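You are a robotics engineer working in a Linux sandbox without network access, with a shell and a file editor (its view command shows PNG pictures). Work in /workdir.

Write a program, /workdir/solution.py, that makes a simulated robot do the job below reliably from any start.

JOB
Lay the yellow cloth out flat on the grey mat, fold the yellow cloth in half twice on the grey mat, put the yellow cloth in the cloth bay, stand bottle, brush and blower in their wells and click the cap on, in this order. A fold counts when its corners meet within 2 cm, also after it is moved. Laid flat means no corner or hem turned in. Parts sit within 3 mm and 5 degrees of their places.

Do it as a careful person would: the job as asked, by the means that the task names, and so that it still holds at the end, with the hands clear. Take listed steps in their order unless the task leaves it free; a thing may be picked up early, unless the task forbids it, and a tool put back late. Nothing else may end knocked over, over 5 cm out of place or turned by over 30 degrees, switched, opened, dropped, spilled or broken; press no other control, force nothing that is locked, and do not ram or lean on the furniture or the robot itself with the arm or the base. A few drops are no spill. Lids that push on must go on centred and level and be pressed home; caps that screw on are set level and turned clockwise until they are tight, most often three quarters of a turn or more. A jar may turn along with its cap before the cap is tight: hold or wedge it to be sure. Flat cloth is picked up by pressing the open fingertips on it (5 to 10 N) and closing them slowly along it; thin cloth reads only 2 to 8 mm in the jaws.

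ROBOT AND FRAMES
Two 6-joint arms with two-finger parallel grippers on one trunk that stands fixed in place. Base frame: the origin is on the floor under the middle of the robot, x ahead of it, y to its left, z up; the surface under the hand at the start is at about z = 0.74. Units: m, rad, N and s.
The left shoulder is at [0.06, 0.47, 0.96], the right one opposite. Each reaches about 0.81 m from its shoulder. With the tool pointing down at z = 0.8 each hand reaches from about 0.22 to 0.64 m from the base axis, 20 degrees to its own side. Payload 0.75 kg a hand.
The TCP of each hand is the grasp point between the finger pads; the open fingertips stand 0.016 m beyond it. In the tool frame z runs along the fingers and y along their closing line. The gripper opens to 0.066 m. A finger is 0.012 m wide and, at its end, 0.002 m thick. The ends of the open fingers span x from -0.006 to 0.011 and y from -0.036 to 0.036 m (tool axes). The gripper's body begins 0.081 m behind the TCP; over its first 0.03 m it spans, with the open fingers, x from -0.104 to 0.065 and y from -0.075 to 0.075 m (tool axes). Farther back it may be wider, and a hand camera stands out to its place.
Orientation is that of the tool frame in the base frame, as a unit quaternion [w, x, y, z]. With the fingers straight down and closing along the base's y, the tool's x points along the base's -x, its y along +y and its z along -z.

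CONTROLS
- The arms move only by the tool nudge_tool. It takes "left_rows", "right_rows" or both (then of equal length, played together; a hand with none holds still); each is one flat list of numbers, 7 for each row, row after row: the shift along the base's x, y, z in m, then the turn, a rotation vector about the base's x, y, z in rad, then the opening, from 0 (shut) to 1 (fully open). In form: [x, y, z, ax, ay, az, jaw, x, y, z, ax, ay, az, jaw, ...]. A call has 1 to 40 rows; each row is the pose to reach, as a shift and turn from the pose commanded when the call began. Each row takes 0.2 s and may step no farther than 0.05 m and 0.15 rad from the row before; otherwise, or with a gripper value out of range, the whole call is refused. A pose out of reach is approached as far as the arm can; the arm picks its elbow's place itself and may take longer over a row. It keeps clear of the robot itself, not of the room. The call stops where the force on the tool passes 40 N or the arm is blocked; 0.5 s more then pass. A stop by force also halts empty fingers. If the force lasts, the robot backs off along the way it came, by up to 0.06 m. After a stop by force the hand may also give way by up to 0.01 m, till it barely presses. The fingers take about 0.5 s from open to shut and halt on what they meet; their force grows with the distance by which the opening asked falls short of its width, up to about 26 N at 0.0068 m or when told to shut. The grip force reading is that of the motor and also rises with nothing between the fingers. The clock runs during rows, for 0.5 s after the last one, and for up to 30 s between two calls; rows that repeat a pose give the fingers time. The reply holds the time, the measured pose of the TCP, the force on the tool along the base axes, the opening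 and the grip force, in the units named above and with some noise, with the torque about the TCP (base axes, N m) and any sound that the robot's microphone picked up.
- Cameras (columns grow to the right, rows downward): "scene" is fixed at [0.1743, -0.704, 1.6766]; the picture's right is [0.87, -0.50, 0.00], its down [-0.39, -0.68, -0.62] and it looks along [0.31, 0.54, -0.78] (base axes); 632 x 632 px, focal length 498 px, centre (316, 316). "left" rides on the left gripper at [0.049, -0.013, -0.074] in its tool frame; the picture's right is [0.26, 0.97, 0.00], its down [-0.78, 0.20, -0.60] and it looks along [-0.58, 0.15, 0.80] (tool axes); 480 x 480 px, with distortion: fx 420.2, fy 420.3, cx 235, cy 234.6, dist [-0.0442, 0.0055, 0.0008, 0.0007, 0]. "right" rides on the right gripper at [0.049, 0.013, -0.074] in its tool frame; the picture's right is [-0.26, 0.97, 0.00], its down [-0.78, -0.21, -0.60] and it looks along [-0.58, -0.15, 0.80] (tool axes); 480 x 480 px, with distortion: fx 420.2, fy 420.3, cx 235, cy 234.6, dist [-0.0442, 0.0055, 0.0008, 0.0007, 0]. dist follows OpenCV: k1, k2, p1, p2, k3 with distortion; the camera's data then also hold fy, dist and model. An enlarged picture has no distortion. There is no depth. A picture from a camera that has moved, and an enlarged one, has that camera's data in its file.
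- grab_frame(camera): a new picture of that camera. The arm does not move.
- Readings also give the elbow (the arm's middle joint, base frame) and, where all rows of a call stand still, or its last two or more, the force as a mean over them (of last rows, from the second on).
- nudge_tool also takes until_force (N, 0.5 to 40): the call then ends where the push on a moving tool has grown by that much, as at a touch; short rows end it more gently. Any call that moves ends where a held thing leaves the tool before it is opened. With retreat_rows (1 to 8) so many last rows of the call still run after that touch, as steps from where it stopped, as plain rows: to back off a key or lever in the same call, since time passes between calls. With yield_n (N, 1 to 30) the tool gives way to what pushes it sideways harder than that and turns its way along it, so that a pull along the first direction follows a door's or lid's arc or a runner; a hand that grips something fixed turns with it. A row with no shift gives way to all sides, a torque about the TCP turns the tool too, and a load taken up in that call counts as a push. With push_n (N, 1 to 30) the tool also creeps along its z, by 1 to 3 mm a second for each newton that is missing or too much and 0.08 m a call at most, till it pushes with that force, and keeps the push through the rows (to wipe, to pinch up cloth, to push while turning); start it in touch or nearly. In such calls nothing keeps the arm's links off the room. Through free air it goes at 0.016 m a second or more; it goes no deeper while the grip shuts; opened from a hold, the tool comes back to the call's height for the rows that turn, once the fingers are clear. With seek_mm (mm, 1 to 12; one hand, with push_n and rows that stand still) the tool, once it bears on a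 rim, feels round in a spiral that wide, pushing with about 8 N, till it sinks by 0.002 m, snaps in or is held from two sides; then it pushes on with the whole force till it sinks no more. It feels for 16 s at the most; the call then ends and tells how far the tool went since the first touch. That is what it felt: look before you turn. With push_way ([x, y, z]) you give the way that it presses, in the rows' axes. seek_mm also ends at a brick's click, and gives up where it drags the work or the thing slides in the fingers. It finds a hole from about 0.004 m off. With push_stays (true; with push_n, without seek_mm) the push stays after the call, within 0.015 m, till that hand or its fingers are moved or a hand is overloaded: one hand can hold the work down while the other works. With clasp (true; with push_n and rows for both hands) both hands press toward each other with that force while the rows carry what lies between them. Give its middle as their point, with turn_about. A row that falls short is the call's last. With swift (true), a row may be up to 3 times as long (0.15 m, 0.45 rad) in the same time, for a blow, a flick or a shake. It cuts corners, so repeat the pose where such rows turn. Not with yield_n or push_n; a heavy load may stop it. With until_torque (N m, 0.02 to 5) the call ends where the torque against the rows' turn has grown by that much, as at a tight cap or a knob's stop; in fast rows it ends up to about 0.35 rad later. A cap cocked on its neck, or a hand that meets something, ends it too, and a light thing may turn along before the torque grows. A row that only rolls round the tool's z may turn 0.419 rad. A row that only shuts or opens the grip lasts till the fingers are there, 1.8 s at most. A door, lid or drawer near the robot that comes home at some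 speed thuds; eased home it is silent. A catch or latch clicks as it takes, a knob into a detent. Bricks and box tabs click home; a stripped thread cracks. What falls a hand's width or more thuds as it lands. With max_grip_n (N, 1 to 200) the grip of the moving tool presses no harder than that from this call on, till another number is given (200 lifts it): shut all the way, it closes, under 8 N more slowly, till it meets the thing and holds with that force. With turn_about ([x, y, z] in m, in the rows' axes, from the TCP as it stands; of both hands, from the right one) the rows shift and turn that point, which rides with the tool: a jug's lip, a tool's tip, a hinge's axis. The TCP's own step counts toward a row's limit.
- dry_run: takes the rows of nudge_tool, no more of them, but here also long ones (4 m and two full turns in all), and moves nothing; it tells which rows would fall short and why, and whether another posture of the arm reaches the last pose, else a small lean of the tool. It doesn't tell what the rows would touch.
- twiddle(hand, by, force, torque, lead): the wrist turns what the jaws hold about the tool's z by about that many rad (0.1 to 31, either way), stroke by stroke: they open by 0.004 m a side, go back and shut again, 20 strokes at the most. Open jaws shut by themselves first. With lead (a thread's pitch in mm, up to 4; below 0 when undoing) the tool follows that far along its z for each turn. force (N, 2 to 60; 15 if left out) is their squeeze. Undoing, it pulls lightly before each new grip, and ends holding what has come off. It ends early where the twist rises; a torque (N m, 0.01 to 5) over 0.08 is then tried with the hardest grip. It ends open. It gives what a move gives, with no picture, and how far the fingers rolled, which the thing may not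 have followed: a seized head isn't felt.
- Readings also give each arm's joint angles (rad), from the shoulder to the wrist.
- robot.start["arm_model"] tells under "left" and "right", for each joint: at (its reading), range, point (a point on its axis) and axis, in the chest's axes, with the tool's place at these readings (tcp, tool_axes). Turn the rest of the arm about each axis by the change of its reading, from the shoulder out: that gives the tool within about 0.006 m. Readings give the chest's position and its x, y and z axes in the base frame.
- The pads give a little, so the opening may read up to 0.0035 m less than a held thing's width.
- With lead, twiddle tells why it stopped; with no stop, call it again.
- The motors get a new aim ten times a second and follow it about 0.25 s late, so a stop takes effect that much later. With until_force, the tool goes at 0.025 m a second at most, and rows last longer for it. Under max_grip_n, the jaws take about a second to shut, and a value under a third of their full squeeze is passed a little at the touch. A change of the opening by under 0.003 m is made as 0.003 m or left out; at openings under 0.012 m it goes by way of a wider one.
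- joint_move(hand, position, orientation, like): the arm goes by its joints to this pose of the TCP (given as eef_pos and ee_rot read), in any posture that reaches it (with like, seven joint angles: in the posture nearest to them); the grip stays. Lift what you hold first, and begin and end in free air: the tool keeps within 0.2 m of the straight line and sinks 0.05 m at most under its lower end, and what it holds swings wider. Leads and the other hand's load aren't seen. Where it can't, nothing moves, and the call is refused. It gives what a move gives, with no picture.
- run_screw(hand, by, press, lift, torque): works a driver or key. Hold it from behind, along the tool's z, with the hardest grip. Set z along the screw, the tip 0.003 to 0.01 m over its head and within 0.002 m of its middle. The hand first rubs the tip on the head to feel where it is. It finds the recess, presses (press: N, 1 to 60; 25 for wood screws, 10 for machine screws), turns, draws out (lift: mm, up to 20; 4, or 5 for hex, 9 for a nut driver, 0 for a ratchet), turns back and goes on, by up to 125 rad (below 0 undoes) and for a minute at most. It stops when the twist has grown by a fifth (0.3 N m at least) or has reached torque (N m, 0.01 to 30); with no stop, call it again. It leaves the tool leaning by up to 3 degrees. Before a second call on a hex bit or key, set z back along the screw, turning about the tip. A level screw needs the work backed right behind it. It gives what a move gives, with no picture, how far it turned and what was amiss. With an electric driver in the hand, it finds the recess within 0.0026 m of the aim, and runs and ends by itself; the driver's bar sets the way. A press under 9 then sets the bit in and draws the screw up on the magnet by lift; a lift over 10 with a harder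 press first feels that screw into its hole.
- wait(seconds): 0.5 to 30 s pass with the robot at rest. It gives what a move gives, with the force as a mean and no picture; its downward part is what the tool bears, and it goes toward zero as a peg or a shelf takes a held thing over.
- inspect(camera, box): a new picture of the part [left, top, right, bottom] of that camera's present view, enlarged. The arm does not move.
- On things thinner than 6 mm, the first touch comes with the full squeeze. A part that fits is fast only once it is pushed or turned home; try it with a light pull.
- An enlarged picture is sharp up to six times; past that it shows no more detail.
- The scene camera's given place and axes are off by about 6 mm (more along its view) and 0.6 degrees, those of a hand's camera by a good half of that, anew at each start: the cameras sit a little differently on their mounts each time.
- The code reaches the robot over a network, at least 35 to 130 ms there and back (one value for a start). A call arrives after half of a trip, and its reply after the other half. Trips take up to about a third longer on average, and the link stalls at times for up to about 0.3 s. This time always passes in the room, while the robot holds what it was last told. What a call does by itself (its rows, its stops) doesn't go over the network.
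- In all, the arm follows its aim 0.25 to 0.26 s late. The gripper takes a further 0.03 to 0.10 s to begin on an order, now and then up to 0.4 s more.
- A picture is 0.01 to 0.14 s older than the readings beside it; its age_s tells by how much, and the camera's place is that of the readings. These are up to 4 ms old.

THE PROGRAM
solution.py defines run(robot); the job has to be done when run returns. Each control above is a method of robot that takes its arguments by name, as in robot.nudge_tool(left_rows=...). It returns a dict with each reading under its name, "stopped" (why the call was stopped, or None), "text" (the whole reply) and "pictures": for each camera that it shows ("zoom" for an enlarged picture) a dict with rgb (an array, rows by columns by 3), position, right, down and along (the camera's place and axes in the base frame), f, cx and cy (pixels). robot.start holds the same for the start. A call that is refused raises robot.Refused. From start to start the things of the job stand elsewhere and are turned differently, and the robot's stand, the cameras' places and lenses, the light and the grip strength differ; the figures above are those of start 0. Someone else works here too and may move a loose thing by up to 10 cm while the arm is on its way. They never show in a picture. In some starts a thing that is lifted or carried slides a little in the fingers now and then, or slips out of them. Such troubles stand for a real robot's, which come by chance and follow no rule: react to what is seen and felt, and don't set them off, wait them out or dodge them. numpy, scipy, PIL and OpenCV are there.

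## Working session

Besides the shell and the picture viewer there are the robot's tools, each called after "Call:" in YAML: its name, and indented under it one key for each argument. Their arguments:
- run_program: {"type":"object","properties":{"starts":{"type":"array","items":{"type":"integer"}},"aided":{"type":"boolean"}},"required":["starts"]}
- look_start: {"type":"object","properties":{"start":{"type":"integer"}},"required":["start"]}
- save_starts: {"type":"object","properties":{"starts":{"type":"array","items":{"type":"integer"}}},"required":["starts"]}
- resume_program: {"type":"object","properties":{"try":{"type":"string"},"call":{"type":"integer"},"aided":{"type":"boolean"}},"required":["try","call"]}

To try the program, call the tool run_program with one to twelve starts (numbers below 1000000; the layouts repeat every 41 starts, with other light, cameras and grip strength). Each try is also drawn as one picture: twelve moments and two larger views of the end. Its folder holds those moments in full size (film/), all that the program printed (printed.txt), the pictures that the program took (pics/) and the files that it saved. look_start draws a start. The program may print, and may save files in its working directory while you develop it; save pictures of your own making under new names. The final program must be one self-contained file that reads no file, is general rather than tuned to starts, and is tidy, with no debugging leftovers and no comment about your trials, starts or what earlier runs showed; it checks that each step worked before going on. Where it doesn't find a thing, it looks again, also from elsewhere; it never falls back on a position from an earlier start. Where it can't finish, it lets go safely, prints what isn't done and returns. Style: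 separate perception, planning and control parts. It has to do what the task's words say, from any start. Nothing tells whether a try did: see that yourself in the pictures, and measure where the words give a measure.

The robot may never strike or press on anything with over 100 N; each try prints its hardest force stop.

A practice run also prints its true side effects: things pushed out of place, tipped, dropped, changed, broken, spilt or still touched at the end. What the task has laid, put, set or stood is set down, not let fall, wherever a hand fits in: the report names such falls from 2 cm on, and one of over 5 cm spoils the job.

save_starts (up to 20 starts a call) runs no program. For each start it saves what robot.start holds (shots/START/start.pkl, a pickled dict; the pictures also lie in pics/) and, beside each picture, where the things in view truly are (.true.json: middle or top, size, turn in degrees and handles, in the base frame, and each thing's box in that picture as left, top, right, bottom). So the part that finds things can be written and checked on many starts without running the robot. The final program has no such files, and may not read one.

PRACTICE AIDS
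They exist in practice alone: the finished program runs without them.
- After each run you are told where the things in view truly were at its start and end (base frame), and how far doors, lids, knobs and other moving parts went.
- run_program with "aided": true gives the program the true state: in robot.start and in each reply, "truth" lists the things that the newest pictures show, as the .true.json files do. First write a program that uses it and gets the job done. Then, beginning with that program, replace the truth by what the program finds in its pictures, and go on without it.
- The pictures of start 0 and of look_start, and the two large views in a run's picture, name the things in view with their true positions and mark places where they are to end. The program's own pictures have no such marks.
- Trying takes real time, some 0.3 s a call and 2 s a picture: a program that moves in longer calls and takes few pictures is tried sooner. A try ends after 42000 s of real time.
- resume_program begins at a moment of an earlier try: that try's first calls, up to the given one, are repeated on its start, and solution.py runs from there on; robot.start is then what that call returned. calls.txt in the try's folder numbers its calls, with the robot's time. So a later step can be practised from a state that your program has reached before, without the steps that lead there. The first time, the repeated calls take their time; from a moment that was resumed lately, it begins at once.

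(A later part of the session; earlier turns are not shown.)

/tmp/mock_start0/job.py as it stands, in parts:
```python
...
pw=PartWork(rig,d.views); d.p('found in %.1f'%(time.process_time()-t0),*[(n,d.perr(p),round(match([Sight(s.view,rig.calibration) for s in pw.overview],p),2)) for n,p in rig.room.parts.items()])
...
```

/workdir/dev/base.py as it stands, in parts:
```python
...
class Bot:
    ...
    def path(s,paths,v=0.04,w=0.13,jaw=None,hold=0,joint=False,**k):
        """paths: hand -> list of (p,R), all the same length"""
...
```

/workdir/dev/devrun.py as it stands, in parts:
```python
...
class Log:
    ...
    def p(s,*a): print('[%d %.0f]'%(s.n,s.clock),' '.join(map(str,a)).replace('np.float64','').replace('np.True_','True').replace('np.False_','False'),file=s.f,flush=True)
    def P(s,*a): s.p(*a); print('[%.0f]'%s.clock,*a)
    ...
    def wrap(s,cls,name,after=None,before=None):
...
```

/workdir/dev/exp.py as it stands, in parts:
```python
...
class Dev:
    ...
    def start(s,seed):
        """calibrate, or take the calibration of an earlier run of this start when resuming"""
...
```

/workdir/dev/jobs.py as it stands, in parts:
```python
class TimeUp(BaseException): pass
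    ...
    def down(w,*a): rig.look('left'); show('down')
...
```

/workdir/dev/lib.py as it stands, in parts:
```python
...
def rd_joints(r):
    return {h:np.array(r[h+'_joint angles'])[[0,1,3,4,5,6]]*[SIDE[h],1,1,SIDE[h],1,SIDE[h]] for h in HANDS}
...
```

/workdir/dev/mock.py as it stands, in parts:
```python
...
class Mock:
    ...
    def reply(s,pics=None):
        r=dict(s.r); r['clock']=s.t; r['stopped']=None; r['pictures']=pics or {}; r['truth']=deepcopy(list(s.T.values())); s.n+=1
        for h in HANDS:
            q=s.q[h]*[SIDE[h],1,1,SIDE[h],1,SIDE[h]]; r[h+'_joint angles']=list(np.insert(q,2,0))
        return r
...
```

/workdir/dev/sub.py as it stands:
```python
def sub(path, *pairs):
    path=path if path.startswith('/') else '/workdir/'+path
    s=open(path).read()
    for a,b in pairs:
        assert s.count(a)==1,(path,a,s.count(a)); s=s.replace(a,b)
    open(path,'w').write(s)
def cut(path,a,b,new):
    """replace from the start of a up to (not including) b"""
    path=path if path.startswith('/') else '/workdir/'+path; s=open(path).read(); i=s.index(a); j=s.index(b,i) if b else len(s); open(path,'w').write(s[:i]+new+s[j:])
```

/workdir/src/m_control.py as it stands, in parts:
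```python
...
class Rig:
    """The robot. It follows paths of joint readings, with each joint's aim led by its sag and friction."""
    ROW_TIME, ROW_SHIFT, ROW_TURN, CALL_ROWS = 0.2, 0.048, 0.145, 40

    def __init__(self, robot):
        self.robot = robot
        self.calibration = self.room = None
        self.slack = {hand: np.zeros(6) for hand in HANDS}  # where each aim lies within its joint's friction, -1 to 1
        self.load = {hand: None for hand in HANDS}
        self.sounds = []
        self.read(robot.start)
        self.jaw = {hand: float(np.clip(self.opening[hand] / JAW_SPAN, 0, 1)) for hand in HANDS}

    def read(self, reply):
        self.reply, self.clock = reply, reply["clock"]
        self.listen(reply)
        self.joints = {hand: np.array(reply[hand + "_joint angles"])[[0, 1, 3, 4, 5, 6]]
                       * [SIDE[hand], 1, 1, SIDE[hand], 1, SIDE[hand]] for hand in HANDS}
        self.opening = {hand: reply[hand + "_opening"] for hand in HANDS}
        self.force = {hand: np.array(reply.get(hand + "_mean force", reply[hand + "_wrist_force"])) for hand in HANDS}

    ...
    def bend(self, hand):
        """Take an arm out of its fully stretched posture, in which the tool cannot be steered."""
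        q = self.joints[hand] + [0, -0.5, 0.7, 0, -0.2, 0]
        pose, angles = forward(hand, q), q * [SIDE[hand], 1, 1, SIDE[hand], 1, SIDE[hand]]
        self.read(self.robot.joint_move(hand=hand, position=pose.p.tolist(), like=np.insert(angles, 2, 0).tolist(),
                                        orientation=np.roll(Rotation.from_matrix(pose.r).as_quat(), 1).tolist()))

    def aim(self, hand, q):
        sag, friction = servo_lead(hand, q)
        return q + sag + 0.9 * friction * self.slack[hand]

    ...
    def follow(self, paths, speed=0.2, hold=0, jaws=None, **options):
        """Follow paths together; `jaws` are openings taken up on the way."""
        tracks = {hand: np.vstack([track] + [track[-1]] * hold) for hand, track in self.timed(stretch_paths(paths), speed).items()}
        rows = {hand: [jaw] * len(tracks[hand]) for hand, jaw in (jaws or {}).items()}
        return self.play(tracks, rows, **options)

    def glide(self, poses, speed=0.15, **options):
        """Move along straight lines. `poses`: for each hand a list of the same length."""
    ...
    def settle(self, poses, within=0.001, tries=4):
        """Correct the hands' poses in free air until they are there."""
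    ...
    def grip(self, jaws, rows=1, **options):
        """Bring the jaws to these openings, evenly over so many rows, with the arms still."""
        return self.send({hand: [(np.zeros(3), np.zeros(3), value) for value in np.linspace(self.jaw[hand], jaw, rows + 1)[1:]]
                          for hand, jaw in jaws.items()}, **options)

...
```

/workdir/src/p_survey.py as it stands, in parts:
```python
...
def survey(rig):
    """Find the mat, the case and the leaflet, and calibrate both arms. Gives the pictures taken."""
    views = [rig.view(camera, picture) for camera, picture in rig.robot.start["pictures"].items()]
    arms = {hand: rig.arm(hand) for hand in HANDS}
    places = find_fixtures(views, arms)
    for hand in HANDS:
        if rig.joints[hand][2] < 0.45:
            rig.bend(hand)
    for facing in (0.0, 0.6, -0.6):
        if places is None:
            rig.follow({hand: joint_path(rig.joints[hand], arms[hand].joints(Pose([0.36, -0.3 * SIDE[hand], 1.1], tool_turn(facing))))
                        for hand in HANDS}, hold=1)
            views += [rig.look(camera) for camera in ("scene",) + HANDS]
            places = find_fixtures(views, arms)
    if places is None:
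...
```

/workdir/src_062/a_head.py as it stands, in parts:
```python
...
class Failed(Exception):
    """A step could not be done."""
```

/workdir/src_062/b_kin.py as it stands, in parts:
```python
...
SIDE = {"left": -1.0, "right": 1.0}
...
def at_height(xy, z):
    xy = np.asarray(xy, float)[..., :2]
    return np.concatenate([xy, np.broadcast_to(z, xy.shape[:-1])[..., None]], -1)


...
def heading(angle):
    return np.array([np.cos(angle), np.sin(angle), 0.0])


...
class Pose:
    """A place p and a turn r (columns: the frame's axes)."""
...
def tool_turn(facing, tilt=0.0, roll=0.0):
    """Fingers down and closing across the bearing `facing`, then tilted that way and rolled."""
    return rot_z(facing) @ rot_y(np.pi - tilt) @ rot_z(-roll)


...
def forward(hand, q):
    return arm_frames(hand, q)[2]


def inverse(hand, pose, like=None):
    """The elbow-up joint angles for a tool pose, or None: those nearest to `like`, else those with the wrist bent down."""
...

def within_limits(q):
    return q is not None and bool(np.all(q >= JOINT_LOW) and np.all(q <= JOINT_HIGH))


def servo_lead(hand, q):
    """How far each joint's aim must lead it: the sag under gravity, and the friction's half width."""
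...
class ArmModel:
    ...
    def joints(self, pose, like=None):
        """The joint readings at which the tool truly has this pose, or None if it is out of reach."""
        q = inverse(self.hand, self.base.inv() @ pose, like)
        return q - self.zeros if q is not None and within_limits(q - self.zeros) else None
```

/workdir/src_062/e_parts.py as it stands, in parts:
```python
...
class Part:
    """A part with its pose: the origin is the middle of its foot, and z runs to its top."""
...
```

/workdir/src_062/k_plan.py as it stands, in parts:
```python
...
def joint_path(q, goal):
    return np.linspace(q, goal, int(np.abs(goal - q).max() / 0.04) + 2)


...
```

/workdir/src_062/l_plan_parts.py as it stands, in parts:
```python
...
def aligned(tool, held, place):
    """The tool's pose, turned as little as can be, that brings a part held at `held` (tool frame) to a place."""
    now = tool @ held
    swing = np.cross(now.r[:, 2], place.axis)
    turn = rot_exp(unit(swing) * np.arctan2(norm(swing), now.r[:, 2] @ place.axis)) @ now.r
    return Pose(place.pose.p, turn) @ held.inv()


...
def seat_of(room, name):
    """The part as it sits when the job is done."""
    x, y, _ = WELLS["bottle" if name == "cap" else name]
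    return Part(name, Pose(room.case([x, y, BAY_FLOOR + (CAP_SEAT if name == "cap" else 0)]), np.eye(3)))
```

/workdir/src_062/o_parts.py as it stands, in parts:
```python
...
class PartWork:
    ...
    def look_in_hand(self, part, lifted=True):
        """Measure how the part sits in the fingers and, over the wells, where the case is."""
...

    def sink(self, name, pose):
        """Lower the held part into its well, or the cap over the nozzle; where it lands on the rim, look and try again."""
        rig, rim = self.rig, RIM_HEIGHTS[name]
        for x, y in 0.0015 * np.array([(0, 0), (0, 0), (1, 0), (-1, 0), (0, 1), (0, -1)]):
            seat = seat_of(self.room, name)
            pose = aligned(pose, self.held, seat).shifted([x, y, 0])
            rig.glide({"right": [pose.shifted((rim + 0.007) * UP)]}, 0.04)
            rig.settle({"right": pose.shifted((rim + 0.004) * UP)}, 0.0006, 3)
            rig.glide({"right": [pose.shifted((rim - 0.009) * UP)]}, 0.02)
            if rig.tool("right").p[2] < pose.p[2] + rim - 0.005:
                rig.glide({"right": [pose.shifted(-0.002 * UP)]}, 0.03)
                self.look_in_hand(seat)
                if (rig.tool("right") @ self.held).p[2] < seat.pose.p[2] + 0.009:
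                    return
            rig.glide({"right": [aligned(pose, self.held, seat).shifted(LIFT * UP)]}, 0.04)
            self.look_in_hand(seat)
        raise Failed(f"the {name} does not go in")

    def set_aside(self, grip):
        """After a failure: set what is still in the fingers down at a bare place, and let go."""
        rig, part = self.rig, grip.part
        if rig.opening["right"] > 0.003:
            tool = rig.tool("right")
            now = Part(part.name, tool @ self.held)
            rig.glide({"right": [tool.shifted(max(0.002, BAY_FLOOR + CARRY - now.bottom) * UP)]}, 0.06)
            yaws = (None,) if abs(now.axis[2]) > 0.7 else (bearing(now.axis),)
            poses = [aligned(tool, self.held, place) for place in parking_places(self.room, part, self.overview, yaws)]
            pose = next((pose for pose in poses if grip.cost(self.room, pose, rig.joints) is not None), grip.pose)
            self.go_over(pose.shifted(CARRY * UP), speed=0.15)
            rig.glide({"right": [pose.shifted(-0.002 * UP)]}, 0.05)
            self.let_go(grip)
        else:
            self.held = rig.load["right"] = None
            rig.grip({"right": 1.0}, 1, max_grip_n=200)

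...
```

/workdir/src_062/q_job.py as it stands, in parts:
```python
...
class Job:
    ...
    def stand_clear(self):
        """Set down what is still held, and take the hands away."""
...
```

```bash
cd /workdir; head -c 1500 runs/064_start108/printed.txt; echo; head -8 runs/062_start108/trace.txt; python - <<'E'
import pickle,numpy as np
c=pickle.load(open('runs/064_start108/calls.pkl','rb'))
for x in c[:3]:
    r=x['r']; print({k:v for k,v in x['k'].items() if not k.endswith('rows')}, r['left_joint angles'], r['left_eef_pos'], r['left_ee_rot'], r['left_wrist_force'], r.get('stopped'))
import glob
for f in sorted(glob.glob('shots/*/start.pkl')):
    s=pickle.load(open(f,'rb'))
    for h in ('left','right'):
        if s[h+'_joint angles'][3]<.62: print(f,h,s[h+'_joint angles'],s[h+'_eef_pos'])
print(len(glob.glob('shots/*/start.pkl')))
E
head -20 runs/062_start108/calls.txt | cut -c1-200
```

```text
None 07:34:39
[-1.03   1.047  0.187 -0.002  1.927 -1.028]
[-1.03   1.063  0.089 -0.002  2.079 -1.028] clock: 1.3
left_eef_pos: [0.3415, 0.0005, 0.9772]
left_ee_rot: [-0.023, 0.002, 0.999, 0.037]
left_wrist_force: [1.9, -4.5, 4.7]
left_torque: [0.1, 0.01, -0.01]
left_opening: 0.0659
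left_grasp_force: 0.1
left_joint angles: [1.03, 1.063, 0.0, 0.089, 0.002, 2.079, 1.028]
left_elbow: [0.21, 0.2199, 1.05

1 2.4 {'left_rows': 13, 'right_rows': 13} ('l', [383, 33, 1001], [8, -13, 9], 0.0659) ('r', [307, -369, 1055], [9, 4, 6], 0.0659) stopped in row 5 (left hand): the force on the tool passed its limit at 40 N (the readings are from after the stop); the commanded pose is now the measured one
5 5.2 {'left_rows': 11, 'right_rows': 11} ('l', [386, 47, 1000], [13, -17, 10], 0.0659) ('r', [308, -368, 1056], [4, 4, 4], 0.0659) stopped in row 3 (left hand): the force on the tool passed its limit at 40 N (the readings are from after the stop); the commanded pose is now the measured one
9 8.2 {'left_rows': 11, 'right_rows': 11} ('l', [404, 74, 1008], [16, -19, 4], 0.0659) ('r', [320, -354, 1068], [-8, -4, -7], 0.0659) 
{} [1.03, 1.047, 0.0, 0.187, 0.002, 1.927, 1.028] [0.3526, -0.018, 0.9581] [-0.005, 0.001, 1.0, 0.008] [-0.3, 0.1, -0.3] None
{'hand': 'left', 'position': [0.3171630321240595, 0.040994444563772665, 1.0265280690762175], 'like': [1.03, 0.5469999999999999, 0.0, 0.887, 0.002, 1.727, 1.028], 'orientation': [-0.00585147502959163, 0.0011459286812385357, 0.999951773803531, 0.007803662896846786]} [1.03, 1.063, 0.0, 0.089, 0.002, 2.079, 1.028] [0.3415, 0.0005, 0.9772] [-0.023, 0.002, 0.999, 0.037] [1.9, -4.5, 4.7] stopped (left hand): the force on the tool passed its limit at 40 N (the readings are from after the stop); the commanded pose is now the measured one
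{} [1.03, 1.066, 0.0, 0.082, 0.002, 2.082, 1.028] [0.3417, 0.0005, 0.9775] [-0.023, 0.002, 0.999, 0.037] [11.4, -19.3, 10.7] None
shots/108/start.pkl left [1.03, 1.047, 0.0, 0.187, 0.002, 1.927, 1.028] [0.3526, -0.018, 0.9581]
shots/14/start.pkl left [1.014, 0.831, 0.0, 0.597, 0.0, 1.73, 1.012] [0.3539, -0.0016, 0.9612]
shots/16/start.pkl left [1.016, 0.853, 0.0, 0.553, 0.002, 1.749, 1.014] [0.3537, -0.005, 0.9611]
shots/27/start.pkl left [1.023, 0.918, 0.0, 0.431, 0.0, 1.808, 1.021] [0.3537, -0.0115, 0.961]
shots/29/start.pkl left [1.018, 0.857, 0.0, 0.548, 0.0, 1.752, 1.014] [0.3539, -0.0052, 0.9609]
shots/33/start.pkl left [1.0, 0.777, 0.0, 0.606, 0.0, 1.775, 0.998] [0.3539, 0.0115, 0.9889]
shots/37/start.pkl left [1.119, 0.73, 0.0, 0.522, 0.0, 1.904, 1.115] [0.2901, -0.0031, 1.0385]
shots/506/start.pkl left [1.014, 0.836, 0.0, 0.588, 0.0, 1.735, 1.012] [0.354, -0.0021, 0.9611]
70
1 2.4 s nudge_tool
2 2.5 s grab_frame
3 2.5 s grab_frame
4 2.6 s grab_frame
5 5.2 s nudge_tool
6 5.3 s grab_frame
7 5.3 s grab_frame
8 5.4 s grab_frame
9 8.2 s nudge_tool
10 8.3 s grab_frame
11 8.3 s grab_frame
12 8.4 s grab_frame
```

```bash
cd /workdir; cat dev/runner.py; python - <<'E'
import sys; sys.path.insert(0,'dev')
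from sub import *
sub('src/m_control.py',
('''        self.joints = {hand: np.array(reply[hand + "_joint angles"])[[0, 1, 3, 4, 5, 6]]
                       * [SIDE[hand], 1, 1, SIDE[hand], 1, SIDE[hand]] for hand in HANDS}
''','''        self.joints = {hand: read_joints(hand, reply) for hand in HANDS}
        if "commanded pose is now the measured one" in (reply.get("stopped") or ""):
            self.slack = {hand: -np.divide(*servo_lead(hand, self.joints[hand])) / self.LEAD for hand in HANDS}
'''),
('''    ROW_TIME, ROW_SHIFT, ROW_TURN, CALL_ROWS = 0.2, 0.048, 0.145, 40
''','''    ROW_TIME, ROW_SHIFT, ROW_TURN, CALL_ROWS = 0.2, 0.048, 0.145, 40
    LEAD = 0.9  # the share of a joint's friction by which its aim leads it
'''),
('return q + sag + 0.9 * friction * self.slack[hand]','return q + sag + self.LEAD * friction * self.slack[hand]'),
('''        """Take an arm out of its fully stretched posture, in which the tool cannot be steered."""
        q = self.joints[hand] + [0, -0.5, 0.7, 0, -0.2, 0]
        pose, angles = forward(hand, q), q * [SIDE[hand], 1, 1, SIDE[hand], 1, SIDE[hand]]
        self.read(self.robot.joint_move(hand=hand, position=pose.p.tolist(), like=np.insert(angles, 2, 0).tolist(),
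                                        orientation=np.roll(Rotation.from_matrix(pose.r).as_quat(), 1).tolist()))
''','''        """Take an arm out of its fully stretched posture, in which the tool cannot be steered: raise it, then let the forearm down."""
        for step in ([0, -0.45, 0, 0, 0, 0], [0, 0.06, 0.6, 0, -0.25, 0]):
            q = self.joints[hand] + step
            pose, angles = forward(hand, q), q * [SIDE[hand], 1, 1, SIDE[hand], 1, SIDE[hand]]
            self.read(self.robot.joint_move(hand=hand, position=pose.p.tolist(), like=np.insert(angles, 2, 0).tolist(),
                                            orientation=np.roll(Rotation.from_matrix(pose.r).as_quat(), 1).tolist()))
'''))
sub('src/b_kin.py',
('''def within_limits(q):''','''def read_joints(hand, reply):
    """The six joint angles of a reply; where the tool's pose tells them, from that, since it is read more finely."""
    q = np.array(reply[hand + "_joint angles"])[[0, 1, 3, 4, 5, 6]] * [SIDE[hand], 1, 1, SIDE[hand], 1, SIDE[hand]]
    finer = inverse(hand, Pose(reply[hand + "_eef_pos"], Rotation.from_quat(np.roll(reply[hand + "_ee_rot"], -1)).as_matrix()), q)
    return finer if finer is not None and np.abs(finer - q).max() < 0.012 else q


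def within_limits(q):'''))
E
python - <<'E'
import sys,pickle,glob; sys.path.insert(0,'/workdir/dev')
from lib import *
D=[];P=[]
for f in glob.glob('/workdir/runs/064*/calls.pkl'):
    c=pickle.load(open(f,'rb'))
    for x in c:
        for h in HANDS:
            D.append(read_joints(h,x['r'])-rd_joints(x['r'])[h])
    L=np.array([x['r']['left_eef_pos'] for x in c[5:]]); Q=np.array([forward('left',rd_joints(x['r'])['left']).p for x in c[5:]]); R=np.array([x['r']['left_ee_rot'] for x in c[5:]]); print(L.std(0)*1e3,Q.std(0)*1e3,R.std(0)*1e3)
D=np.array(D)*1e3; print(D.mean(0),D.std(0),np.abs(D).max(0),(np.abs(D).max(1)==0).mean())
E
grep -n "class View" -A32 src/c_calib.py
```

```text
import sys; sys.path.insert(0,'/workdir/dev')
from devrun import *
def run(robot):
    seed=seed_of(); name=None
    for f in sorted(glob.glob(f'/workdir/queue/{seed}_*.py')):
        try: os.rename(f,f+'.taken'); name=f; break
        except OSError: pass
    code=open(name+'.taken').read() if name else open('/workdir/queue/all.py').read()
    open('job.py','w').write(code); print(name,time.strftime('%X'))
    d=Log(robot); rig=Rig(robot); G=dict(globals(),d=d,rig=rig,robot=robot,seed=seed,rng=np.random.default_rng(seed))
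    try: exec(compile(open('/workdir/dev/jobs.py').read(),'jobs.py','exec'),G); exec(compile(code,'job.py','exec'),G)
    except Exception as e:
        d.P('ERR',[(f.filename.split("/")[-1],f.lineno) for f in traceback.extract_tb(sys.exc_info()[2])[1:] if 'devrun' not in f.filename],repr(e))
    finally: d.save()
[0.1117 0.1086 0.8523] [0.02   0.0333 1.0355] [0.4933 0.3465 0.     0.4933]
[0.0626 0.0732 0.1418] [0.0521 0.1577 0.234 ] [0.  0.  0.  0.5]
[0.0931 0.0872 0.0781] [0.2768 0.3005 0.2031] [0. 0. 0. 0.]
[0.1165 0.0698 0.0657] [0.1348 0.2313 0.4364] [0.4856 0.3927 0.     0.    ]
[0.0652 0.0294 0.0844] [0.1845 0.1534 0.3009] [0.     0.     0.     0.4103]
[0.1285 0.0519 0.2512] [0.0896 0.1397 0.3374] [0.     0.     0.     0.4518]
[0.0152 0.0408 0.1068] [0.0749 0.1029 0.2104] [0.     0.     0.     0.4259]
[0.0491 0.0925 0.    ] [0.0711 0.1093 0.3065] [0.4259 0.     0.     0.    ]
[-0.0624 -0.115   0.6419  0.2943 -1.203   0.03  ] [0.6256 1.1346 1.8439 0.8149 1.6076 1.362 ] [1.9634 4.3789 7.842  2.2643 6.3098 3.5866] 0.0636604774535809
26:class View:
27-    """A picture with its camera. `pose` is the camera's true pose as far as it is known."""
28-
29-    def __init__(self, camera, picture, joints, opening):
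30-        self.camera, self.rgb, self.joints, self.opening = camera, picture["rgb"], joints, opening
31-        axes = np.column_stack([picture["right"], picture["down"], picture["along"]])
32-        self.read = Pose(picture["position"], Rotation.from_matrix(axes).as_matrix())
33-        self.pose = self.read
34-        self.focal = np.array([picture["f"], picture.get("fy", picture["f"])], float)
35-        self.centre = np.array([picture["cx"], picture["cy"]], float)
36-        self.dist = np.array(picture.get("dist", np.zeros(5)), float)
37-        self.size = np.array(self.rgb.shape[1::-1])
38-
39-    def colours(self, blur=0.7):
40-        logs = np.log(cv2.GaussianBlur(self.rgb.astype(np.float32), (0, 0), blur) + 4)
41-        return np.dstack([logs[..., 0] - logs[..., 1], logs[..., 2] - logs[..., 1], logs[..., 1]])
42-
43-    def project(self, points, pose=None):
44-        pose = pose or self.pose
45-        local = (np.asarray(points) - pose.p) @ pose.r
46-        xy = np.clip(local[..., :2] / np.maximum(local[..., 2:], 1e-3), -2, 2)
47-        x, y, k = xy[..., 0], xy[..., 1], self.dist
48-        r2 = x * x + y * y
49-        gain = 1 + r2 * (k[0] + r2 * (k[1] + r2 * k[4]))
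50-        return self.centre + self.focal * np.stack([x * gain + 2 * k[2] * x * y + k[3] * (r2 + 2 * x * x),
51-                                                    y * gain + k[2] * (r2 + 2 * y * y) + 2 * k[3] * x * y], -1)
52-
53-    def rays(self, pixels):
54-        pixels = np.asarray(pixels, float)
55-        matrix = np.array([[self.focal[0], 0, self.centre[0]], [0, self.focal[1], self.centre[1]], [0, 0, 1]])
56-        xy = cv2.undistortPoints(pixels.reshape(-1, 1, 2), matrix, self.dist).reshape(pixels.shape)
57-        return unit(at_height(xy, 1.0) @ self.pose.r.T)
58-
```

```bash
cd /workdir; cat > queue/all.py <<'E'
def show(t): print(t,np.round(rig.joints['left'],3),rig.reply['left_eef_pos'],rig.reply['left_wrist_force'],(rig.reply.get('stopped') or '')[:60])
print(robot.start['arm_model']['left'])
show('start')
rd=Rig.read
def rd2(s,r): rd(s,r); show('read')
Rig.read=rd2
rig.bend('left')
rig.follow({'left':joint_path(rig.joints['left'],rig.arm('left').joints(Pose([.36,.3,1.1],tool_turn(0.))))},hold=1)
E
```

```text
(no output)
```

Call:
run_program:
  starts: [108]
  aided: true

```text
start 108: the program ran to its end; ended at 5 s after 3 calls; force stops 0; side effects: none; picture: runs/065_start108/film.png
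truly, at the start (base frame, m): yellow cloth middle [0.468, 0.117, 0.759], its own corners [[0.357, 0.141, 0.749], [0.41, 0.073, 0.745], [0.556, 0.084, 0.741], [0.442, 0.226, 0.753]], 23% lying open; grey mat top [0.435, -0.17, 0.74], turned -90.0 degrees; cloth bay top [0.423, -0.52, 0.752], turned -90.0 degrees; screen cleaner bottle middle [0.279, -0.425, 0.799], turned -90.0 degrees; red vent brush middle [0.269, -0.596, 0.79], turned 127.0 degrees; black dust blower middle [0.246, -0.72, 0.758], turned 7.0 degrees; blue spray cap middle [0.279, -0.49, 0.762], turned -90.0 degrees; cleaning board middle [0.417, -0.52, 0.744], turned -90.0 degrees; blue cleaning case middle [0.452, -0.52, 0.762], turned -90.0 degrees
truly, at the end (base frame, m): yellow cloth middle [0.468, 0.117, 0.759], its own corners [[0.357, 0.141, 0.749], [0.41, 0.073, 0.745], [0.556, 0.084, 0.741], [0.442, 0.226, 0.753]], 23% lying open; grey mat top [0.435, -0.17, 0.74], turned -90.0 degrees; cloth bay top [0.423, -0.52, 0.752], turned -90.0 degrees; screen cleaner bottle middle [0.279, -0.425, 0.799], turned -90.0 degrees; red vent brush middle [0.269, -0.596, 0.79], turned 127.0 degrees; black dust blower middle [0.246, -0.72, 0.758], turned 7.0 degrees; blue spray cap middle [0.279, -0.49, 0.762], turned -90.0 degrees; cleaning board middle [0.417, -0.52, 0.744], turned -90.0 degrees; blue cleaning case middle [0.452, -0.52, 0.762], turned -90.0 degrees
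None 07:40:16
{'at': [1.03044, 1.04667, 0.0, 0.18745, 0.0014, 1.92667, 1.02765], 'range': [[-3.05433, 3.05433], [-1.81514, 1.22173], [0.0, 0.0], [0.03491, 3.10669], [-3.05433, 3.05433], [-1.8326, 2.19911], [-3.05433, 3.05433]], 'point': [[0.06, 0.47, -0.048], [0.06, 0.47, 0.0], [0.06, 0.47, 0.0], [0.2089, 0.2217, 0.0986], [0.3061, 0.0598, 0.1647], [0.3546, -0.0211, 0.1977], [0.3535, -0.0194, 0.093]], 'axis': [[0.0, 0.0, -1.0], [0.8575, 0.5144, 0.0], [0.0, 0.0, 0.0], [0.8575, 0.5144, 0.0], [-0.4855, 0.8094, -0.3304], [0.8578, 0.5141, -0.0013], [0.0109, -0.0157, 0.9998]], 'slides': [False, False, False, False, False, False, False], 'tcp': [0.3525, -0.018, -0.002], 'tool_axes': [[-0.9999, 0.0024, 0.0101], [0.0026, 0.9999, 0.0157], [-0.0101, 0.0157, -0.9998]]}
start [-1.03   1.047  0.187 -0.002  1.927 -1.028] [0.3526, -0.018, 0.9581] [-0.3, 0.1, -0.3] 
read [-1.03   0.646  0.175 -0.002  1.939 -1.028] [0.3288, 0.0226, 1.1834] [-0.3, -0.4, -4.5] 
read [-1.03   0.71   0.777 -0.001  1.688 -1.028] [0.3342, 0.0129, 0.9741] [1.4, -1.6, 4.0] 
read [-0.522 -0.023  1.516  0.013  1.682 -0.518] [0.3604, 0.3004, 1.0853] [9.1, -6.4, 3.4]
```

```bash
cd /workdir; python - <<'E'
import sys; sys.path.insert(0,'dev')
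from sub import *
sub('src/p_survey.py',('[2] < 0.45','[2] < 0.4'))
cut('src/o_parts.py','    def sink(self, name, pose):','    def set_aside','''    def sink(self, name, pose):
        """Lower the held part into its well, or the cap over the nozzle; where it lands on the rim, feel round for the way in."""
        rig, rim = self.rig, RIM_HEIGHTS[name]
        for _ in range(4):
            seat = seat_of(self.room, name)
            pose = aligned(pose, self.held, seat)
            rig.glide({"right": [pose.shifted((rim + 0.007) * UP)]}, 0.04)
            rig.settle({"right": pose.shifted((rim + 0.004) * UP)}, 0.0008, 2)
            rig.glide({"right": [pose.shifted((rim - 0.009) * UP)]}, 0.02)
            if rig.tool("right").p[2] > pose.p[2] + rim - 0.005:
                rig.grip({"right": 0.0}, 2, push_n=6, seek_mm=4, push_way=[0, 0, -1])
            tool = rig.tool("right")
            if tool.p[2] < pose.p[2] + rim - 0.005:
                rig.glide({"right": [Pose(at_height(tool.p, pose.p[2] - 0.002), tool.r)]}, 0.03)
                self.look_in_hand(seat)
                if (rig.tool("right") @ self.held).p[2] < seat.pose.p[2] + 0.009:
                    return
            rig.glide({"right": [aligned(pose, self.held, seat).shifted(LIFT * UP)]}, 0.04)
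            self.look_in_hand(seat)
        raise Failed(f"the {name} does not go in")

''')
E
cat >> dev/jobs.py <<'E'
def watch_seek(off=0.):
    plain=lib.seat_of; d.off=np.zeros(3)
    def shifted(room,name): s=plain(room,name); o=d.off; d.off=np.zeros(3); return Part(name,s.pose.shifted(o))
    lib.seat_of=shifted
    def sink0(w,n,p): d.off=off*heading(rng.uniform(0,6.3))*rng.uniform(.7,1.3); d.p('SINK',n,r3(d.off)); d.sunk=n
    d.wrap(PartWork,'sink',None,sink0)
    def rel(): return (np.round(((rig.tool('right')@pw.held).p-plain(rig.room,d.sunk).pose.p)*1e4)/10).tolist()
    def g0(rig,*a,**k):
        if 'seek_mm' in k: d.t0s=d.clock; d.at=rel()
    def g1(rig,r,*a,**k):
        if 'seek_mm' in k: d.P('SEEK',d.sunk,d.at,'->',rel(),'%.0fs'%(d.clock-d.t0s)); d.p([l for l in rig.reply['text'].split('\n') if not l.startswith(('left_','right_','clock','chest'))])
    d.wrap(Rig,'grip',g1,g0)
def parts_only():
    try:
        try:
            for n in PROFILES: pw.seat(n)
            d.P('DONE')
        except Failed as e: d.P('STOPPED',e)
        job.stand_clear()
    except TimeUp: d.P('TIME UP',d.stage)
E
printf 'begin(190)\nwatch_seek(.003)\nparts_only()\n' > queue/all.py; python dev/mock.py 2 /workdir/solution.py 2>&1 | tail -5
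```

```text
seating the bottle: the case is not to be seen
seating the bottle: the case is not to be seen
[105] STOPPED the bottle is not in its place
real 12
sim 108 calls 92
```

Call:
run_program:
  starts: [84,102,111,130,131,132,133,134]
  aided: true

```text
start 84: the program ran to its end; ended at 191 s after 126 calls; force stops 0; side effects: care cap is still touched; picture: runs/066_start84/film.png
truly, at the start (base frame, m): yellow cloth middle [0.498, 0.123, 0.76], its own corners [[0.409, 0.2, 0.75], [0.433, 0.126, 0.741], [0.521, 0.013, 0.742], [0.519, 0.206, 0.752]], 24% lying open; grey mat top [0.485, -0.12, 0.74], turned -90.0 degrees; cloth bay top [0.473, -0.47, 0.752], turned -90.0 degrees; screen cleaner bottle middle [0.323, -0.343, 0.799], turned 159.0 degrees; red vent brush middle [0.329, -0.498, 0.79], turned -90.0 degrees; black dust blower middle [0.329, -0.565, 0.798], turned -90.0 degrees; blue spray cap middle [0.329, -0.44, 0.762], turned -90.0 degrees; cleaning board middle [0.467, -0.47, 0.744], turned -90.0 degrees; blue cleaning case middle [0.502, -0.47, 0.762], turned -90.0 degrees
truly, at the end (base frame, m): yellow cloth middle [0.498, 0.123, 0.76], its own corners [[0.409, 0.2, 0.75], [0.433, 0.126, 0.741], [0.521, 0.013, 0.742], [0.519, 0.206, 0.752]], 24% lying open; grey mat top [0.485, -0.12, 0.74], turned -90.0 degrees; cloth bay top [0.474, -0.47, 0.752], turned -90.0 degrees; screen cleaner bottle middle [0.602, -0.407, 0.803], turned 144.0 degrees; red vent brush middle [0.603, -0.466, 0.794], turned -77.0 degrees; black dust blower middle [0.601, -0.527, 0.802], turned -116.0 degrees; blue spray cap middle [0.602, -0.412, 0.851], turned -35.0 degrees; blue cleaning case middle [0.503, -0.47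, 0.762], turned -90.0 degrees; cleaning board middle [0.467, -0.47, 0.744], turned -90.0 degrees; white lead plug middle [0.596, -0.643, 0.752], turned 0.0 degrees; white lead middle [0.69, -0.643, 0.751]; white lead plug middle [0.784, -0.643, 0.752], turned 179.0 degrees; grey lead plug middle [0.584, -0.703, 0.752], turned -2.0 degrees; lead board middle [0.69, -0.698, 0.744], turned -90.0 degrees; grey lead middle [0.69, -0.703, 0.751]; leaflet middle [0.814, -0.009, 0.873], turned -95.0 degrees
None 07:42:26
[73] SEEK bottle [2.9, -3.1, 22.3] -> [3.5, 1.7, -2.3] 10s
[80] sits bottle True true [0.9, 0.9, -0.2] 0
[108] SEEK brush [1.9, -1.7, 22.1] -> [2.4, -1.1, -2.1] 4s
[116] sits brush True true [1.3, 0.3, 0.0] 0
[148] sits blower True true [0.1, 1.0, 0.0] 0
[178] SEEK cap [-0.4, -2.2, 10.3] -> [-0.4, -3.0, 3.3] 7s
[191] TIME UP parts
real 604

start 102: the program ran to its end; ended at 191 s after 118 calls; force stops 0; side effects: none; picture: runs/066_start102/film.png
truly, at the start (base frame, m): yellow cloth middle [0.584, 0.184, 0.76], its own corners [[0.496, 0.238, 0.745], [0.521, 0.181, 0.741], [0.649, 0.098, 0.741], [0.567, 0.279, 0.741]], 20% lying open; grey mat top [0.485, -0.12, 0.74], turned -90.0 degrees; cloth bay top [0.473, -0.47, 0.752], turned -90.0 degrees; screen cleaner bottle middle [0.383, -0.265, 0.756], turned 3.0 degrees; red vent brush middle [0.329, -0.498, 0.79], turned -90.0 degrees; black dust blower middle [0.332, -0.578, 0.798], turned 11.0 degrees; blue spray cap middle [0.308, -0.355, 0.762], turned 115.0 degrees; cleaning board middle [0.467, -0.47, 0.744], turned -90.0 degrees; blue cleaning case middle [0.502, -0.47, 0.762], turned -90.0 degrees; leaflet middle [0.822, -0.229, 0.873], turned -71.0 degrees
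truly, at the end (base frame, m): yellow cloth middle [0.584, 0.184, 0.76], its own corners [[0.496, 0.238, 0.745], [0.521, 0.181, 0.741], [0.649, 0.098, 0.741], [0.567, 0.279, 0.741]], 20% lying open; grey mat top [0.485, -0.12, 0.74], turned -90.0 degrees; cloth bay top [0.472, -0.488, 0.752], turned -78.0 degrees; screen cleaner bottle middle [0.584, -0.401, 0.803], turned -82.0 degrees; red vent brush middle [0.596, -0.458, 0.794], turned -114.0 degrees; black dust blower middle [0.609, -0.519, 0.802], turned -15.0 degrees; blue cleaning case middle [0.5, -0.482, 0.762], turned -78.0 degrees; white lead plug middle [0.596, -0.643, 0.752], turned 0.0 degrees; white lead middle [0.69, -0.643, 0.751]; cleaning board middle [0.467, -0.47, 0.744], turned -90.0 degrees; grey lead plug middle [0.583, -0.703, 0.752], turned -2.0 degrees; lead board middle [0.69, -0.698, 0.744], turned -90.0 degrees; grey lead middle [0.69, -0.703, 0.751]; white lead plug middle [0.784, -0.643, 0.752], turned 179.0 degrees; blue lead plug middle [0.553, -0.758, 0.752], turned -4.0 degrees; blue lead middle [0.69, -0.758, 0.75]
None 07:41:52
[106] SEEK bottle [2.4, 3.9, 22.4] -> [6.1, -1.6, -2.4] 14s
[112] sits bottle True true [-0.2, 0.4, -0.2] 0
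[144] sits brush True true [2.3, -1.0, 0.0] 0
[174] SEEK blower [-0.1, -3.9, 19.8] -> [1.7, -4.6, -16.7] 7s
[191] TIME UP parts
real 631

start 111: the program ran to its end; ended at 192 s after 123 calls; force stops 0; side effects: none; picture: runs/066_start111/film.png
truly, at the start (base frame, m): yellow cloth middle [0.511, 0.185, 0.762], its own corners [[0.412, 0.221, 0.745], [0.441, 0.128, 0.741], [0.577, 0.077, 0.741], [0.485, 0.277, 0.741]], 21% lying open; cloth bay top [0.473, -0.52, 0.752], turned -90.0 degrees; screen cleaner bottle middle [0.356, -0.315, 0.756], turned 180.0 degrees; red vent brush middle [0.315, -0.525, 0.79], turned 44.0 degrees; black dust blower middle [0.325, -0.45, 0.798], turned -25.0 degrees; blue spray cap middle [0.405, -0.676, 0.752], turned -174.0 degrees; blue cleaning case middle [0.502, -0.52, 0.762], turned -90.0 degrees; cleaning board middle [0.467, -0.52, 0.744], turned -90.0 degrees; white lead plug middle [0.596, -0.693, 0.752], turned 0.0 degrees
truly, at the end (base frame, m): yellow cloth middle [0.511, 0.185, 0.762], its own corners [[0.412, 0.221, 0.745], [0.441, 0.128, 0.741], [0.577, 0.077, 0.741], [0.485, 0.277, 0.741]], 21% lying open; grey mat top [0.485, -0.17, 0.74], turned -90.0 degrees; cloth bay top [0.474, -0.521, 0.752], turned -89.0 degrees; screen cleaner bottle middle [0.601, -0.457, 0.803], turned 139.0 degrees; red vent brush middle [0.602, -0.515, 0.794], turned 63.0 degrees; black dust blower middle [0.603, -0.578, 0.802], turned -73.0 degrees; blue spray cap middle [0.405, -0.676, 0.752], turned -174.0 degrees; blue cleaning case middle [0.503, -0.521, 0.762], turned -89.0 degrees; cleaning board middle [0.467, -0.52, 0.744], turned -90.0 degrees; white lead plug middle [0.596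, -0.693, 0.752], turned 0.0 degrees; grey lead plug middle [0.584, -0.753, 0.752], turned -2.0 degrees; white lead middle [0.69, -0.693, 0.751]; lead board middle [0.69, -0.748, 0.744], turned -90.0 degrees; grey lead middle [0.69, -0.753, 0.751]; white lead plug middle [0.784, -0.693, 0.752], turned 179.0 degrees; blue lead middle [0.69, -0.808, 0.75]
None 07:41:53
[101] SEEK bottle [4.6, -0.3, 20.8] -> [3.1, -1.7, -1.8] 6s
[108] sits bottle True true [0.3, 0.9, -0.2] 0
[141] SEEK brush [-2.4, 0.8, 22.7] -> [1.6, -1.7, 16.7] 8s
[156] sits brush True true [1.2, 0.8, 0.0] 0
[185] SEEK blower [4.1, -3.3, 21.3] -> [8.5, -4.5, -6.8] 4s
[192] sits blower True true [1.5, -0.4, 0.0] 0
[192] TIME UP parts
real 629

start 130: the program ran to its end; ended at 190 s after 138 calls; force stops 0; side effects: none; picture: runs/066_start130/film.png
truly, at the start (base frame, m): yellow cloth middle [0.58, 0.338, 0.759], its own corners [[0.463, 0.362, 0.747], [0.513, 0.298, 0.741], [0.648, 0.248, 0.742], [0.602, 0.436, 0.741]], 28% lying open; grey mat top [0.485, -0.02, 0.74], turned -90.0 degrees; cloth bay top [0.473, -0.37, 0.752], turned -90.0 degrees; screen cleaner bottle middle [0.307, -0.289, 0.799], turned -148.0 degrees; red vent brush middle [0.304, -0.39, 0.79], turned 98.0 degrees; black dust blower middle [0.328, -0.486, 0.798], turned -170.0 degrees; blue spray cap middle [0.329, -0.34, 0.762], turned -90.0 degrees; cleaning board middle [0.467, -0.37, 0.744], turned -90.0 degrees; blue cleaning case middle [0.502, -0.37, 0.762], turned -90.0 degrees
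truly, at the end (base frame, m): yellow cloth middle [0.58, 0.338, 0.759], its own corners [[0.463, 0.362, 0.747], [0.513, 0.298, 0.741], [0.648, 0.248, 0.742], [0.602, 0.436, 0.741]], 28% lying open; grey mat top [0.485, -0.02, 0.74], turned -90.0 degrees; cloth bay top [0.472, -0.37, 0.752], turned -90.0 degrees; screen cleaner bottle middle [0.599, -0.309, 0.803], turned -102.0 degrees; red vent brush middle [0.6, -0.366, 0.794], turned 141.0 degrees; black dust blower middle [0.623, -0.413, 0.805], turned -93.0 degrees; blue spray cap middle [0.329, -0.34, 0.762], turned -90.0 degrees; cleaning board middle [0.467, -0.37, 0.744], turned -90.0 degrees; blue cleaning case middle [0.501, -0.37, 0.762], turned -90.0 degrees; white lead plug middle [0.596, -0.543, 0.752], turned 0.0 degrees; grey lead plug middle [0.583, -0.603, 0.752], turned -2.0 degrees; blue lead plug middle [0.553, -0.658, 0.752], turned -4.0 degrees
None 07:41:57
[68] sits bottle True true [-0.6, 0.2, -0.2] 0
[77] searched brush err [0.3, 0.2, -0.0] tilt 0 seen 0.2
[106] sits brush True true [-0.4, 1.4, 0.0] 0
[134] SEEK blower [2.6, -0.9, 19.9] -> [3.7, 2.4, 13.3] 4s
[148] sits blower True true [23.4, 16.2, 3.0] 50
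seating the cap: the cap is out of reach
seating the cap: the cap is out of reach
seating the cap: the cap is out of reach
seating the cap: the cap is out of reach
[174] searched cap err [-0.1, 0.3, -0.2] tilt 0 seen 0.1
seating the cap: the cap is out of reach
seating the cap: the cap is out of reach
[188] searched cap err [-0.1, 0.3, -0.2] tilt 0 seen 0.1
[190] TIME UP parts
real 583

start 131: the program ran to its end; ended at 191 s after 136 calls; force stops 0; side effects: care cap is still touched; picture: runs/066_start131/film.png
truly, at the start (base frame, m): yellow cloth middle [0.563, 0.186, 0.759], its own corners [[0.476, 0.258, 0.749], [0.483, 0.171, 0.742], [0.614, 0.102, 0.741], [0.568, 0.3, 0.741]], 26% lying open; grey mat top [0.485, -0.12, 0.74], turned -90.0 degrees; cloth bay top [0.473, -0.47, 0.752], turned -90.0 degrees; screen cleaner bottle middle [0.305, -0.344, 0.799], turned 176.0 degrees; red vent brush middle [0.422, -0.644, 0.75], turned 2.0 degrees; black dust blower middle [0.331, -0.578, 0.798], turned -141.0 degrees; blue spray cap middle [0.334, -0.479, 0.762], turned 136.0 degrees; cleaning board middle [0.467, -0.47, 0.744], turned -90.0 degrees; blue cleaning case middle [0.502, -0.47, 0.762], turned -90.0 degrees
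truly, at the end (base frame, m): yellow cloth middle [0.563, 0.186, 0.759], its own corners [[0.476, 0.258, 0.749], [0.483, 0.171, 0.742], [0.614, 0.102, 0.741], [0.568, 0.3, 0.741]], 26% lying open; grey mat top [0.485, -0.12, 0.74], turned -90.0 degrees; cloth bay top [0.473, -0.47, 0.752], turned -90.0 degrees; screen cleaner bottle middle [0.601, -0.408, 0.803], turned 162.0 degrees; red vent brush middle [0.6, -0.466, 0.794], turned -134.0 degrees; black dust blower middle [0.603, -0.527, 0.802], turned -168.0 degrees; blue spray cap middle [0.603, -0.408, 0.865], turned 149.0 degrees; blue cleaning case middle [0.502, -0.47, 0.762], turned -90.0 degrees; cleaning board middle [0.467, -0.47, 0.744], turned -90.0 degrees; white lead plug middle [0.596, -0.643, 0.752], turned 0.0 degrees; white lead middle [0.69, -0.643, 0.751]; leaflet middle [0.839, -0.22, 0.873], turned -82.0 degrees; white lead plug middle [0.784, -0.643, 0.752], turned 179.0 degrees; grey lead plug middle [0.584, -0.703, 0.752], turned -2.0 degrees; lead board middle [0.69, -0.698, 0.744], turned -90.0 degrees; grey lead middle [0.69, -0.703, 0.751]
None 07:42:29
[67] sits bottle True true [0.3, 0.1, -0.2] 0
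[129] sits brush True true [-0.5, -0.4, 0.0] 0
[159] sits blower True true [2.4, 0.6, 0.0] 0
[187] SEEK cap [3.9, -1.3, 10.5] -> [5.2, 0.0, 3.5] 6s
[191] TIME UP parts
real 606

start 132: the program ran to its end; ended at 191 s after 110 calls; force stops 0; side effects: care puffer is still touched; picture: runs/066_start132/film.png
truly, at the start (base frame, m): yellow cloth middle [0.528, 0.246, 0.758], its own corners [[0.436, 0.319, 0.754], [0.461, 0.255, 0.741], [0.574, 0.144, 0.744], [0.567, 0.328, 0.757]], 22% lying open; grey mat top [0.435, -0.07, 0.74], turned -90.0 degrees; cloth bay top [0.423, -0.42, 0.752], turned -90.0 degrees; screen cleaner bottle middle [0.308, -0.218, 0.756], turned -3.0 degrees; red vent brush middle [0.265, -0.463, 0.79], turned 170.0 degrees; black dust blower middle [0.278, -0.545, 0.798], turned -73.0 degrees; blue spray cap middle [0.279, -0.39, 0.762], turned -90.0 degrees; blue cleaning case middle [0.452, -0.42, 0.762], turned -90.0 degrees; cleaning board middle [0.417, -0.42, 0.744], turned -90.0 degrees; leaflet middle [0.722, -0.014, 0.873], turned -74.0 degrees; white lead plug middle [0.546, -0.593, 0.752], turned 0.0 degrees; white lead middle [0.64, -0.593, 0.751]
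truly, at the end (base frame, m): yellow cloth middle [0.528, 0.246, 0.758], its own corners [[0.436, 0.319, 0.754], [0.461, 0.255, 0.741], [0.574, 0.144, 0.744], [0.567, 0.328, 0.757]], 22% lying open; grey mat top [0.435, -0.07, 0.74], turned -90.0 degrees; cloth bay top [0.427, -0.419, 0.752], turned -90.0 degrees; screen cleaner bottle middle [0.555, -0.358, 0.803], turned 26.0 degrees; red vent brush middle [0.555, -0.416, 0.794], turned 144.0 degrees; black dust blower middle [0.554, -0.481, 0.836], turned -102.0 degrees; blue spray cap middle [0.279, -0.39, 0.762], turned -90.0 degrees; blue cleaning case middle [0.456, -0.419, 0.762], turned -90.0 degrees; white lead plug middle [0.546, -0.593, 0.752], turned 0.0 degrees; white lead middle [0.64, -0.593, 0.751]; cleaning board middle [0.417, -0.42, 0.744], turned -90.0 degrees; grey lead plug middle [0.533, -0.653, 0.752], turned -2.0 degrees; lead board middle [0.64, -0.648, 0.744], turned -90.0 degrees; grey lead middle [0.64, -0.653, 0.751]; white lead plug middle [0.734, -0.593, 0.752], turned 179.0 degrees; blue lead plug middle [0.503, -0.708, 0.752], turned -4.0 degrees
None 07:41:58
[104] SEEK bottle [6.5, 4.8, 22.4] -> [9.8, 13.1, 21.9] 9s
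[123] SEEK bottle [2.7, 3.2, 21.7] -> [6.6, -2.7, 1.2] 13s
[130] sits bottle True true [1.6, 0.0, -0.2] 0
[163] SEEK brush [2.6, -3.6, 22.8] -> [0.6, 2.0, -3.6] 11s
[171] sits brush True true [1.7, -0.4, 0.0] 0
[191] TIME UP parts
real 619

start 133: the program ran to its end; ended at 191 s after 130 calls; force stops 0; side effects: care cap is still touched; picture: runs/066_start133/film.png
truly, at the start (base frame, m): yellow cloth middle [0.463, 0.261, 0.76], its own corners [[0.376, 0.327, 0.753], [0.397, 0.269, 0.741], [0.473, 0.144, 0.741], [0.481, 0.348, 0.755]], 22% lying open; grey mat top [0.435, -0.07, 0.74], turned -90.0 degrees; cloth bay top [0.423, -0.42, 0.752], turned -90.0 degrees; screen cleaner bottle middle [0.279, -0.325, 0.799], turned -90.0 degrees; red vent brush middle [0.279, -0.448, 0.79], turned -90.0 degrees; black dust blower middle [0.283, -0.547, 0.798], turned -178.0 degrees; blue spray cap middle [0.274, -0.375, 0.762], turned 98.0 degrees; cleaning board middle [0.417, -0.42, 0.744], turned -90.0 degrees; blue cleaning case middle [0.452, -0.42, 0.762], turned -90.0 degrees
truly, at the end (base frame, m): yellow cloth middle [0.463, 0.261, 0.76], its own corners [[0.376, 0.327, 0.753], [0.397, 0.269, 0.741], [0.473, 0.144, 0.741], [0.481, 0.348, 0.755]], 22% lying open; grey mat top [0.435, -0.07, 0.74], turned -90.0 degrees; cloth bay top [0.424, -0.42, 0.752], turned -90.0 degrees; screen cleaner bottle middle [0.553, -0.356, 0.803], turned -105.0 degrees; red vent brush middle [0.552, -0.415, 0.794], turned -23.0 degrees; black dust blower middle [0.551, -0.478, 0.802], turned 148.0 degrees; blue spray cap middle [0.555, -0.359, 0.856], turned 102.0 degrees; blue cleaning case middle [0.453, -0.42, 0.762], turned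 -90.0 degrees; cleaning board middle [0.417, -0.42, 0.744], turned -90.0 degrees; white lead plug middle [0.546, -0.593, 0.752], turned 0.0 degrees; white lead middle [0.64, -0.593, 0.751]; white lead plug middle [0.734, -0.593, 0.752], turned 179.0 degrees; grey lead plug middle [0.534, -0.653, 0.752], turned -2.0 degrees; leaflet middle [0.762, -0.112, 0.873], turned -99.0 degrees; lead board middle [0.64, -0.648, 0.744], turned -90.0 degrees; grey lead middle [0.64, -0.653, 0.751]
None 07:41:56
[69] sits bottle True true [0.3, 1.2, -0.2] 0
[99] SEEK brush [1.4, 1.5, 23.1] -> [1.3, -1.5, 17.4] 6s
[114] SEEK brush [1.3, -1.2, 21.9] -> [1.6, -2.6, 1.5] 8s
[121] sits brush True true [0.6, 1.2, 0.0] 0
[156] sits blower True true [0.0, -0.0, 0.0] 0
seating the cap: the cap is no longer there
[168] searched cap err [0.0, -0.2, -0.1] tilt 0 seen 0.1
[191] TIME UP parts
real 619

start 134: the program ran to its end; ended at 185 s after 128 calls; force stops 0; side effects: none; picture: runs/066_start134/film.png
truly, at the start (base frame, m): yellow cloth middle [0.58, 0.243, 0.76], its own corners [[0.476, 0.276, 0.752], [0.536, 0.187, 0.742], [0.666, 0.153, 0.741], [0.55, 0.329, 0.741]], 22% lying open; grey mat top [0.485, -0.12, 0.74], turned -90.0 degrees; cloth bay top [0.473, -0.47, 0.752], turned -90.0 degrees; screen cleaner bottle middle [0.311, -0.372, 0.799], turned 149.0 degrees; red vent brush middle [0.329, -0.498, 0.79], turned -90.0 degrees; black dust blower middle [0.329, -0.565, 0.798], turned -90.0 degrees; blue spray cap middle [0.326, -0.421, 0.762], turned -81.0 degrees; cleaning board middle [0.467, -0.47, 0.744], turned -90.0 degrees; blue cleaning case middle [0.502, -0.47, 0.762], turned -90.0 degrees; leaflet middle [0.743, -0.071, 0.873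], turned -79.0 degrees
truly, at the end (base frame, m): yellow cloth middle [0.58, 0.243, 0.76], its own corners [[0.476, 0.276, 0.752], [0.536, 0.187, 0.742], [0.666, 0.153, 0.741], [0.55, 0.329, 0.741]], 22% lying open; grey mat top [0.485, -0.12, 0.74], turned -90.0 degrees; cloth bay top [0.471, -0.468, 0.752], turned -90.0 degrees; screen cleaner bottle middle [0.599, -0.407, 0.803], turned 145.0 degrees; red vent brush middle [0.599, -0.464, 0.794], turned -95.0 degrees; black dust blower middle [0.598, -0.526, 0.802], turned -111.0 degrees; blue spray cap middle [0.599, -0.407, 0.844], turned -114.0 degrees; cleaning board middle [0.467, -0.47, 0.744], turned -90.0 degrees; blue cleaning case middle [0.5, -0.468, 0.762], turned -90.0 degrees
None 07:41:53
[68] sits bottle True true [1.5, -1.1, -0.2] 0
[99] SEEK brush [0.8, -1.6, 20.2] -> [-1.2, -0.1, -3.4] 7s
[106] sits brush True true [1.4, 0.4, 0.0] 0
[136] sits blower True true [-0.3, 1.3, 0.0] 0
[163] SEEK cap [1.9, -2.5, 9.9] -> [0.5, -1.8, 2.9] 5s
[179] sits cap True true [0.4, -0.3, -1.2] 0
[179] DONE
real 607
```

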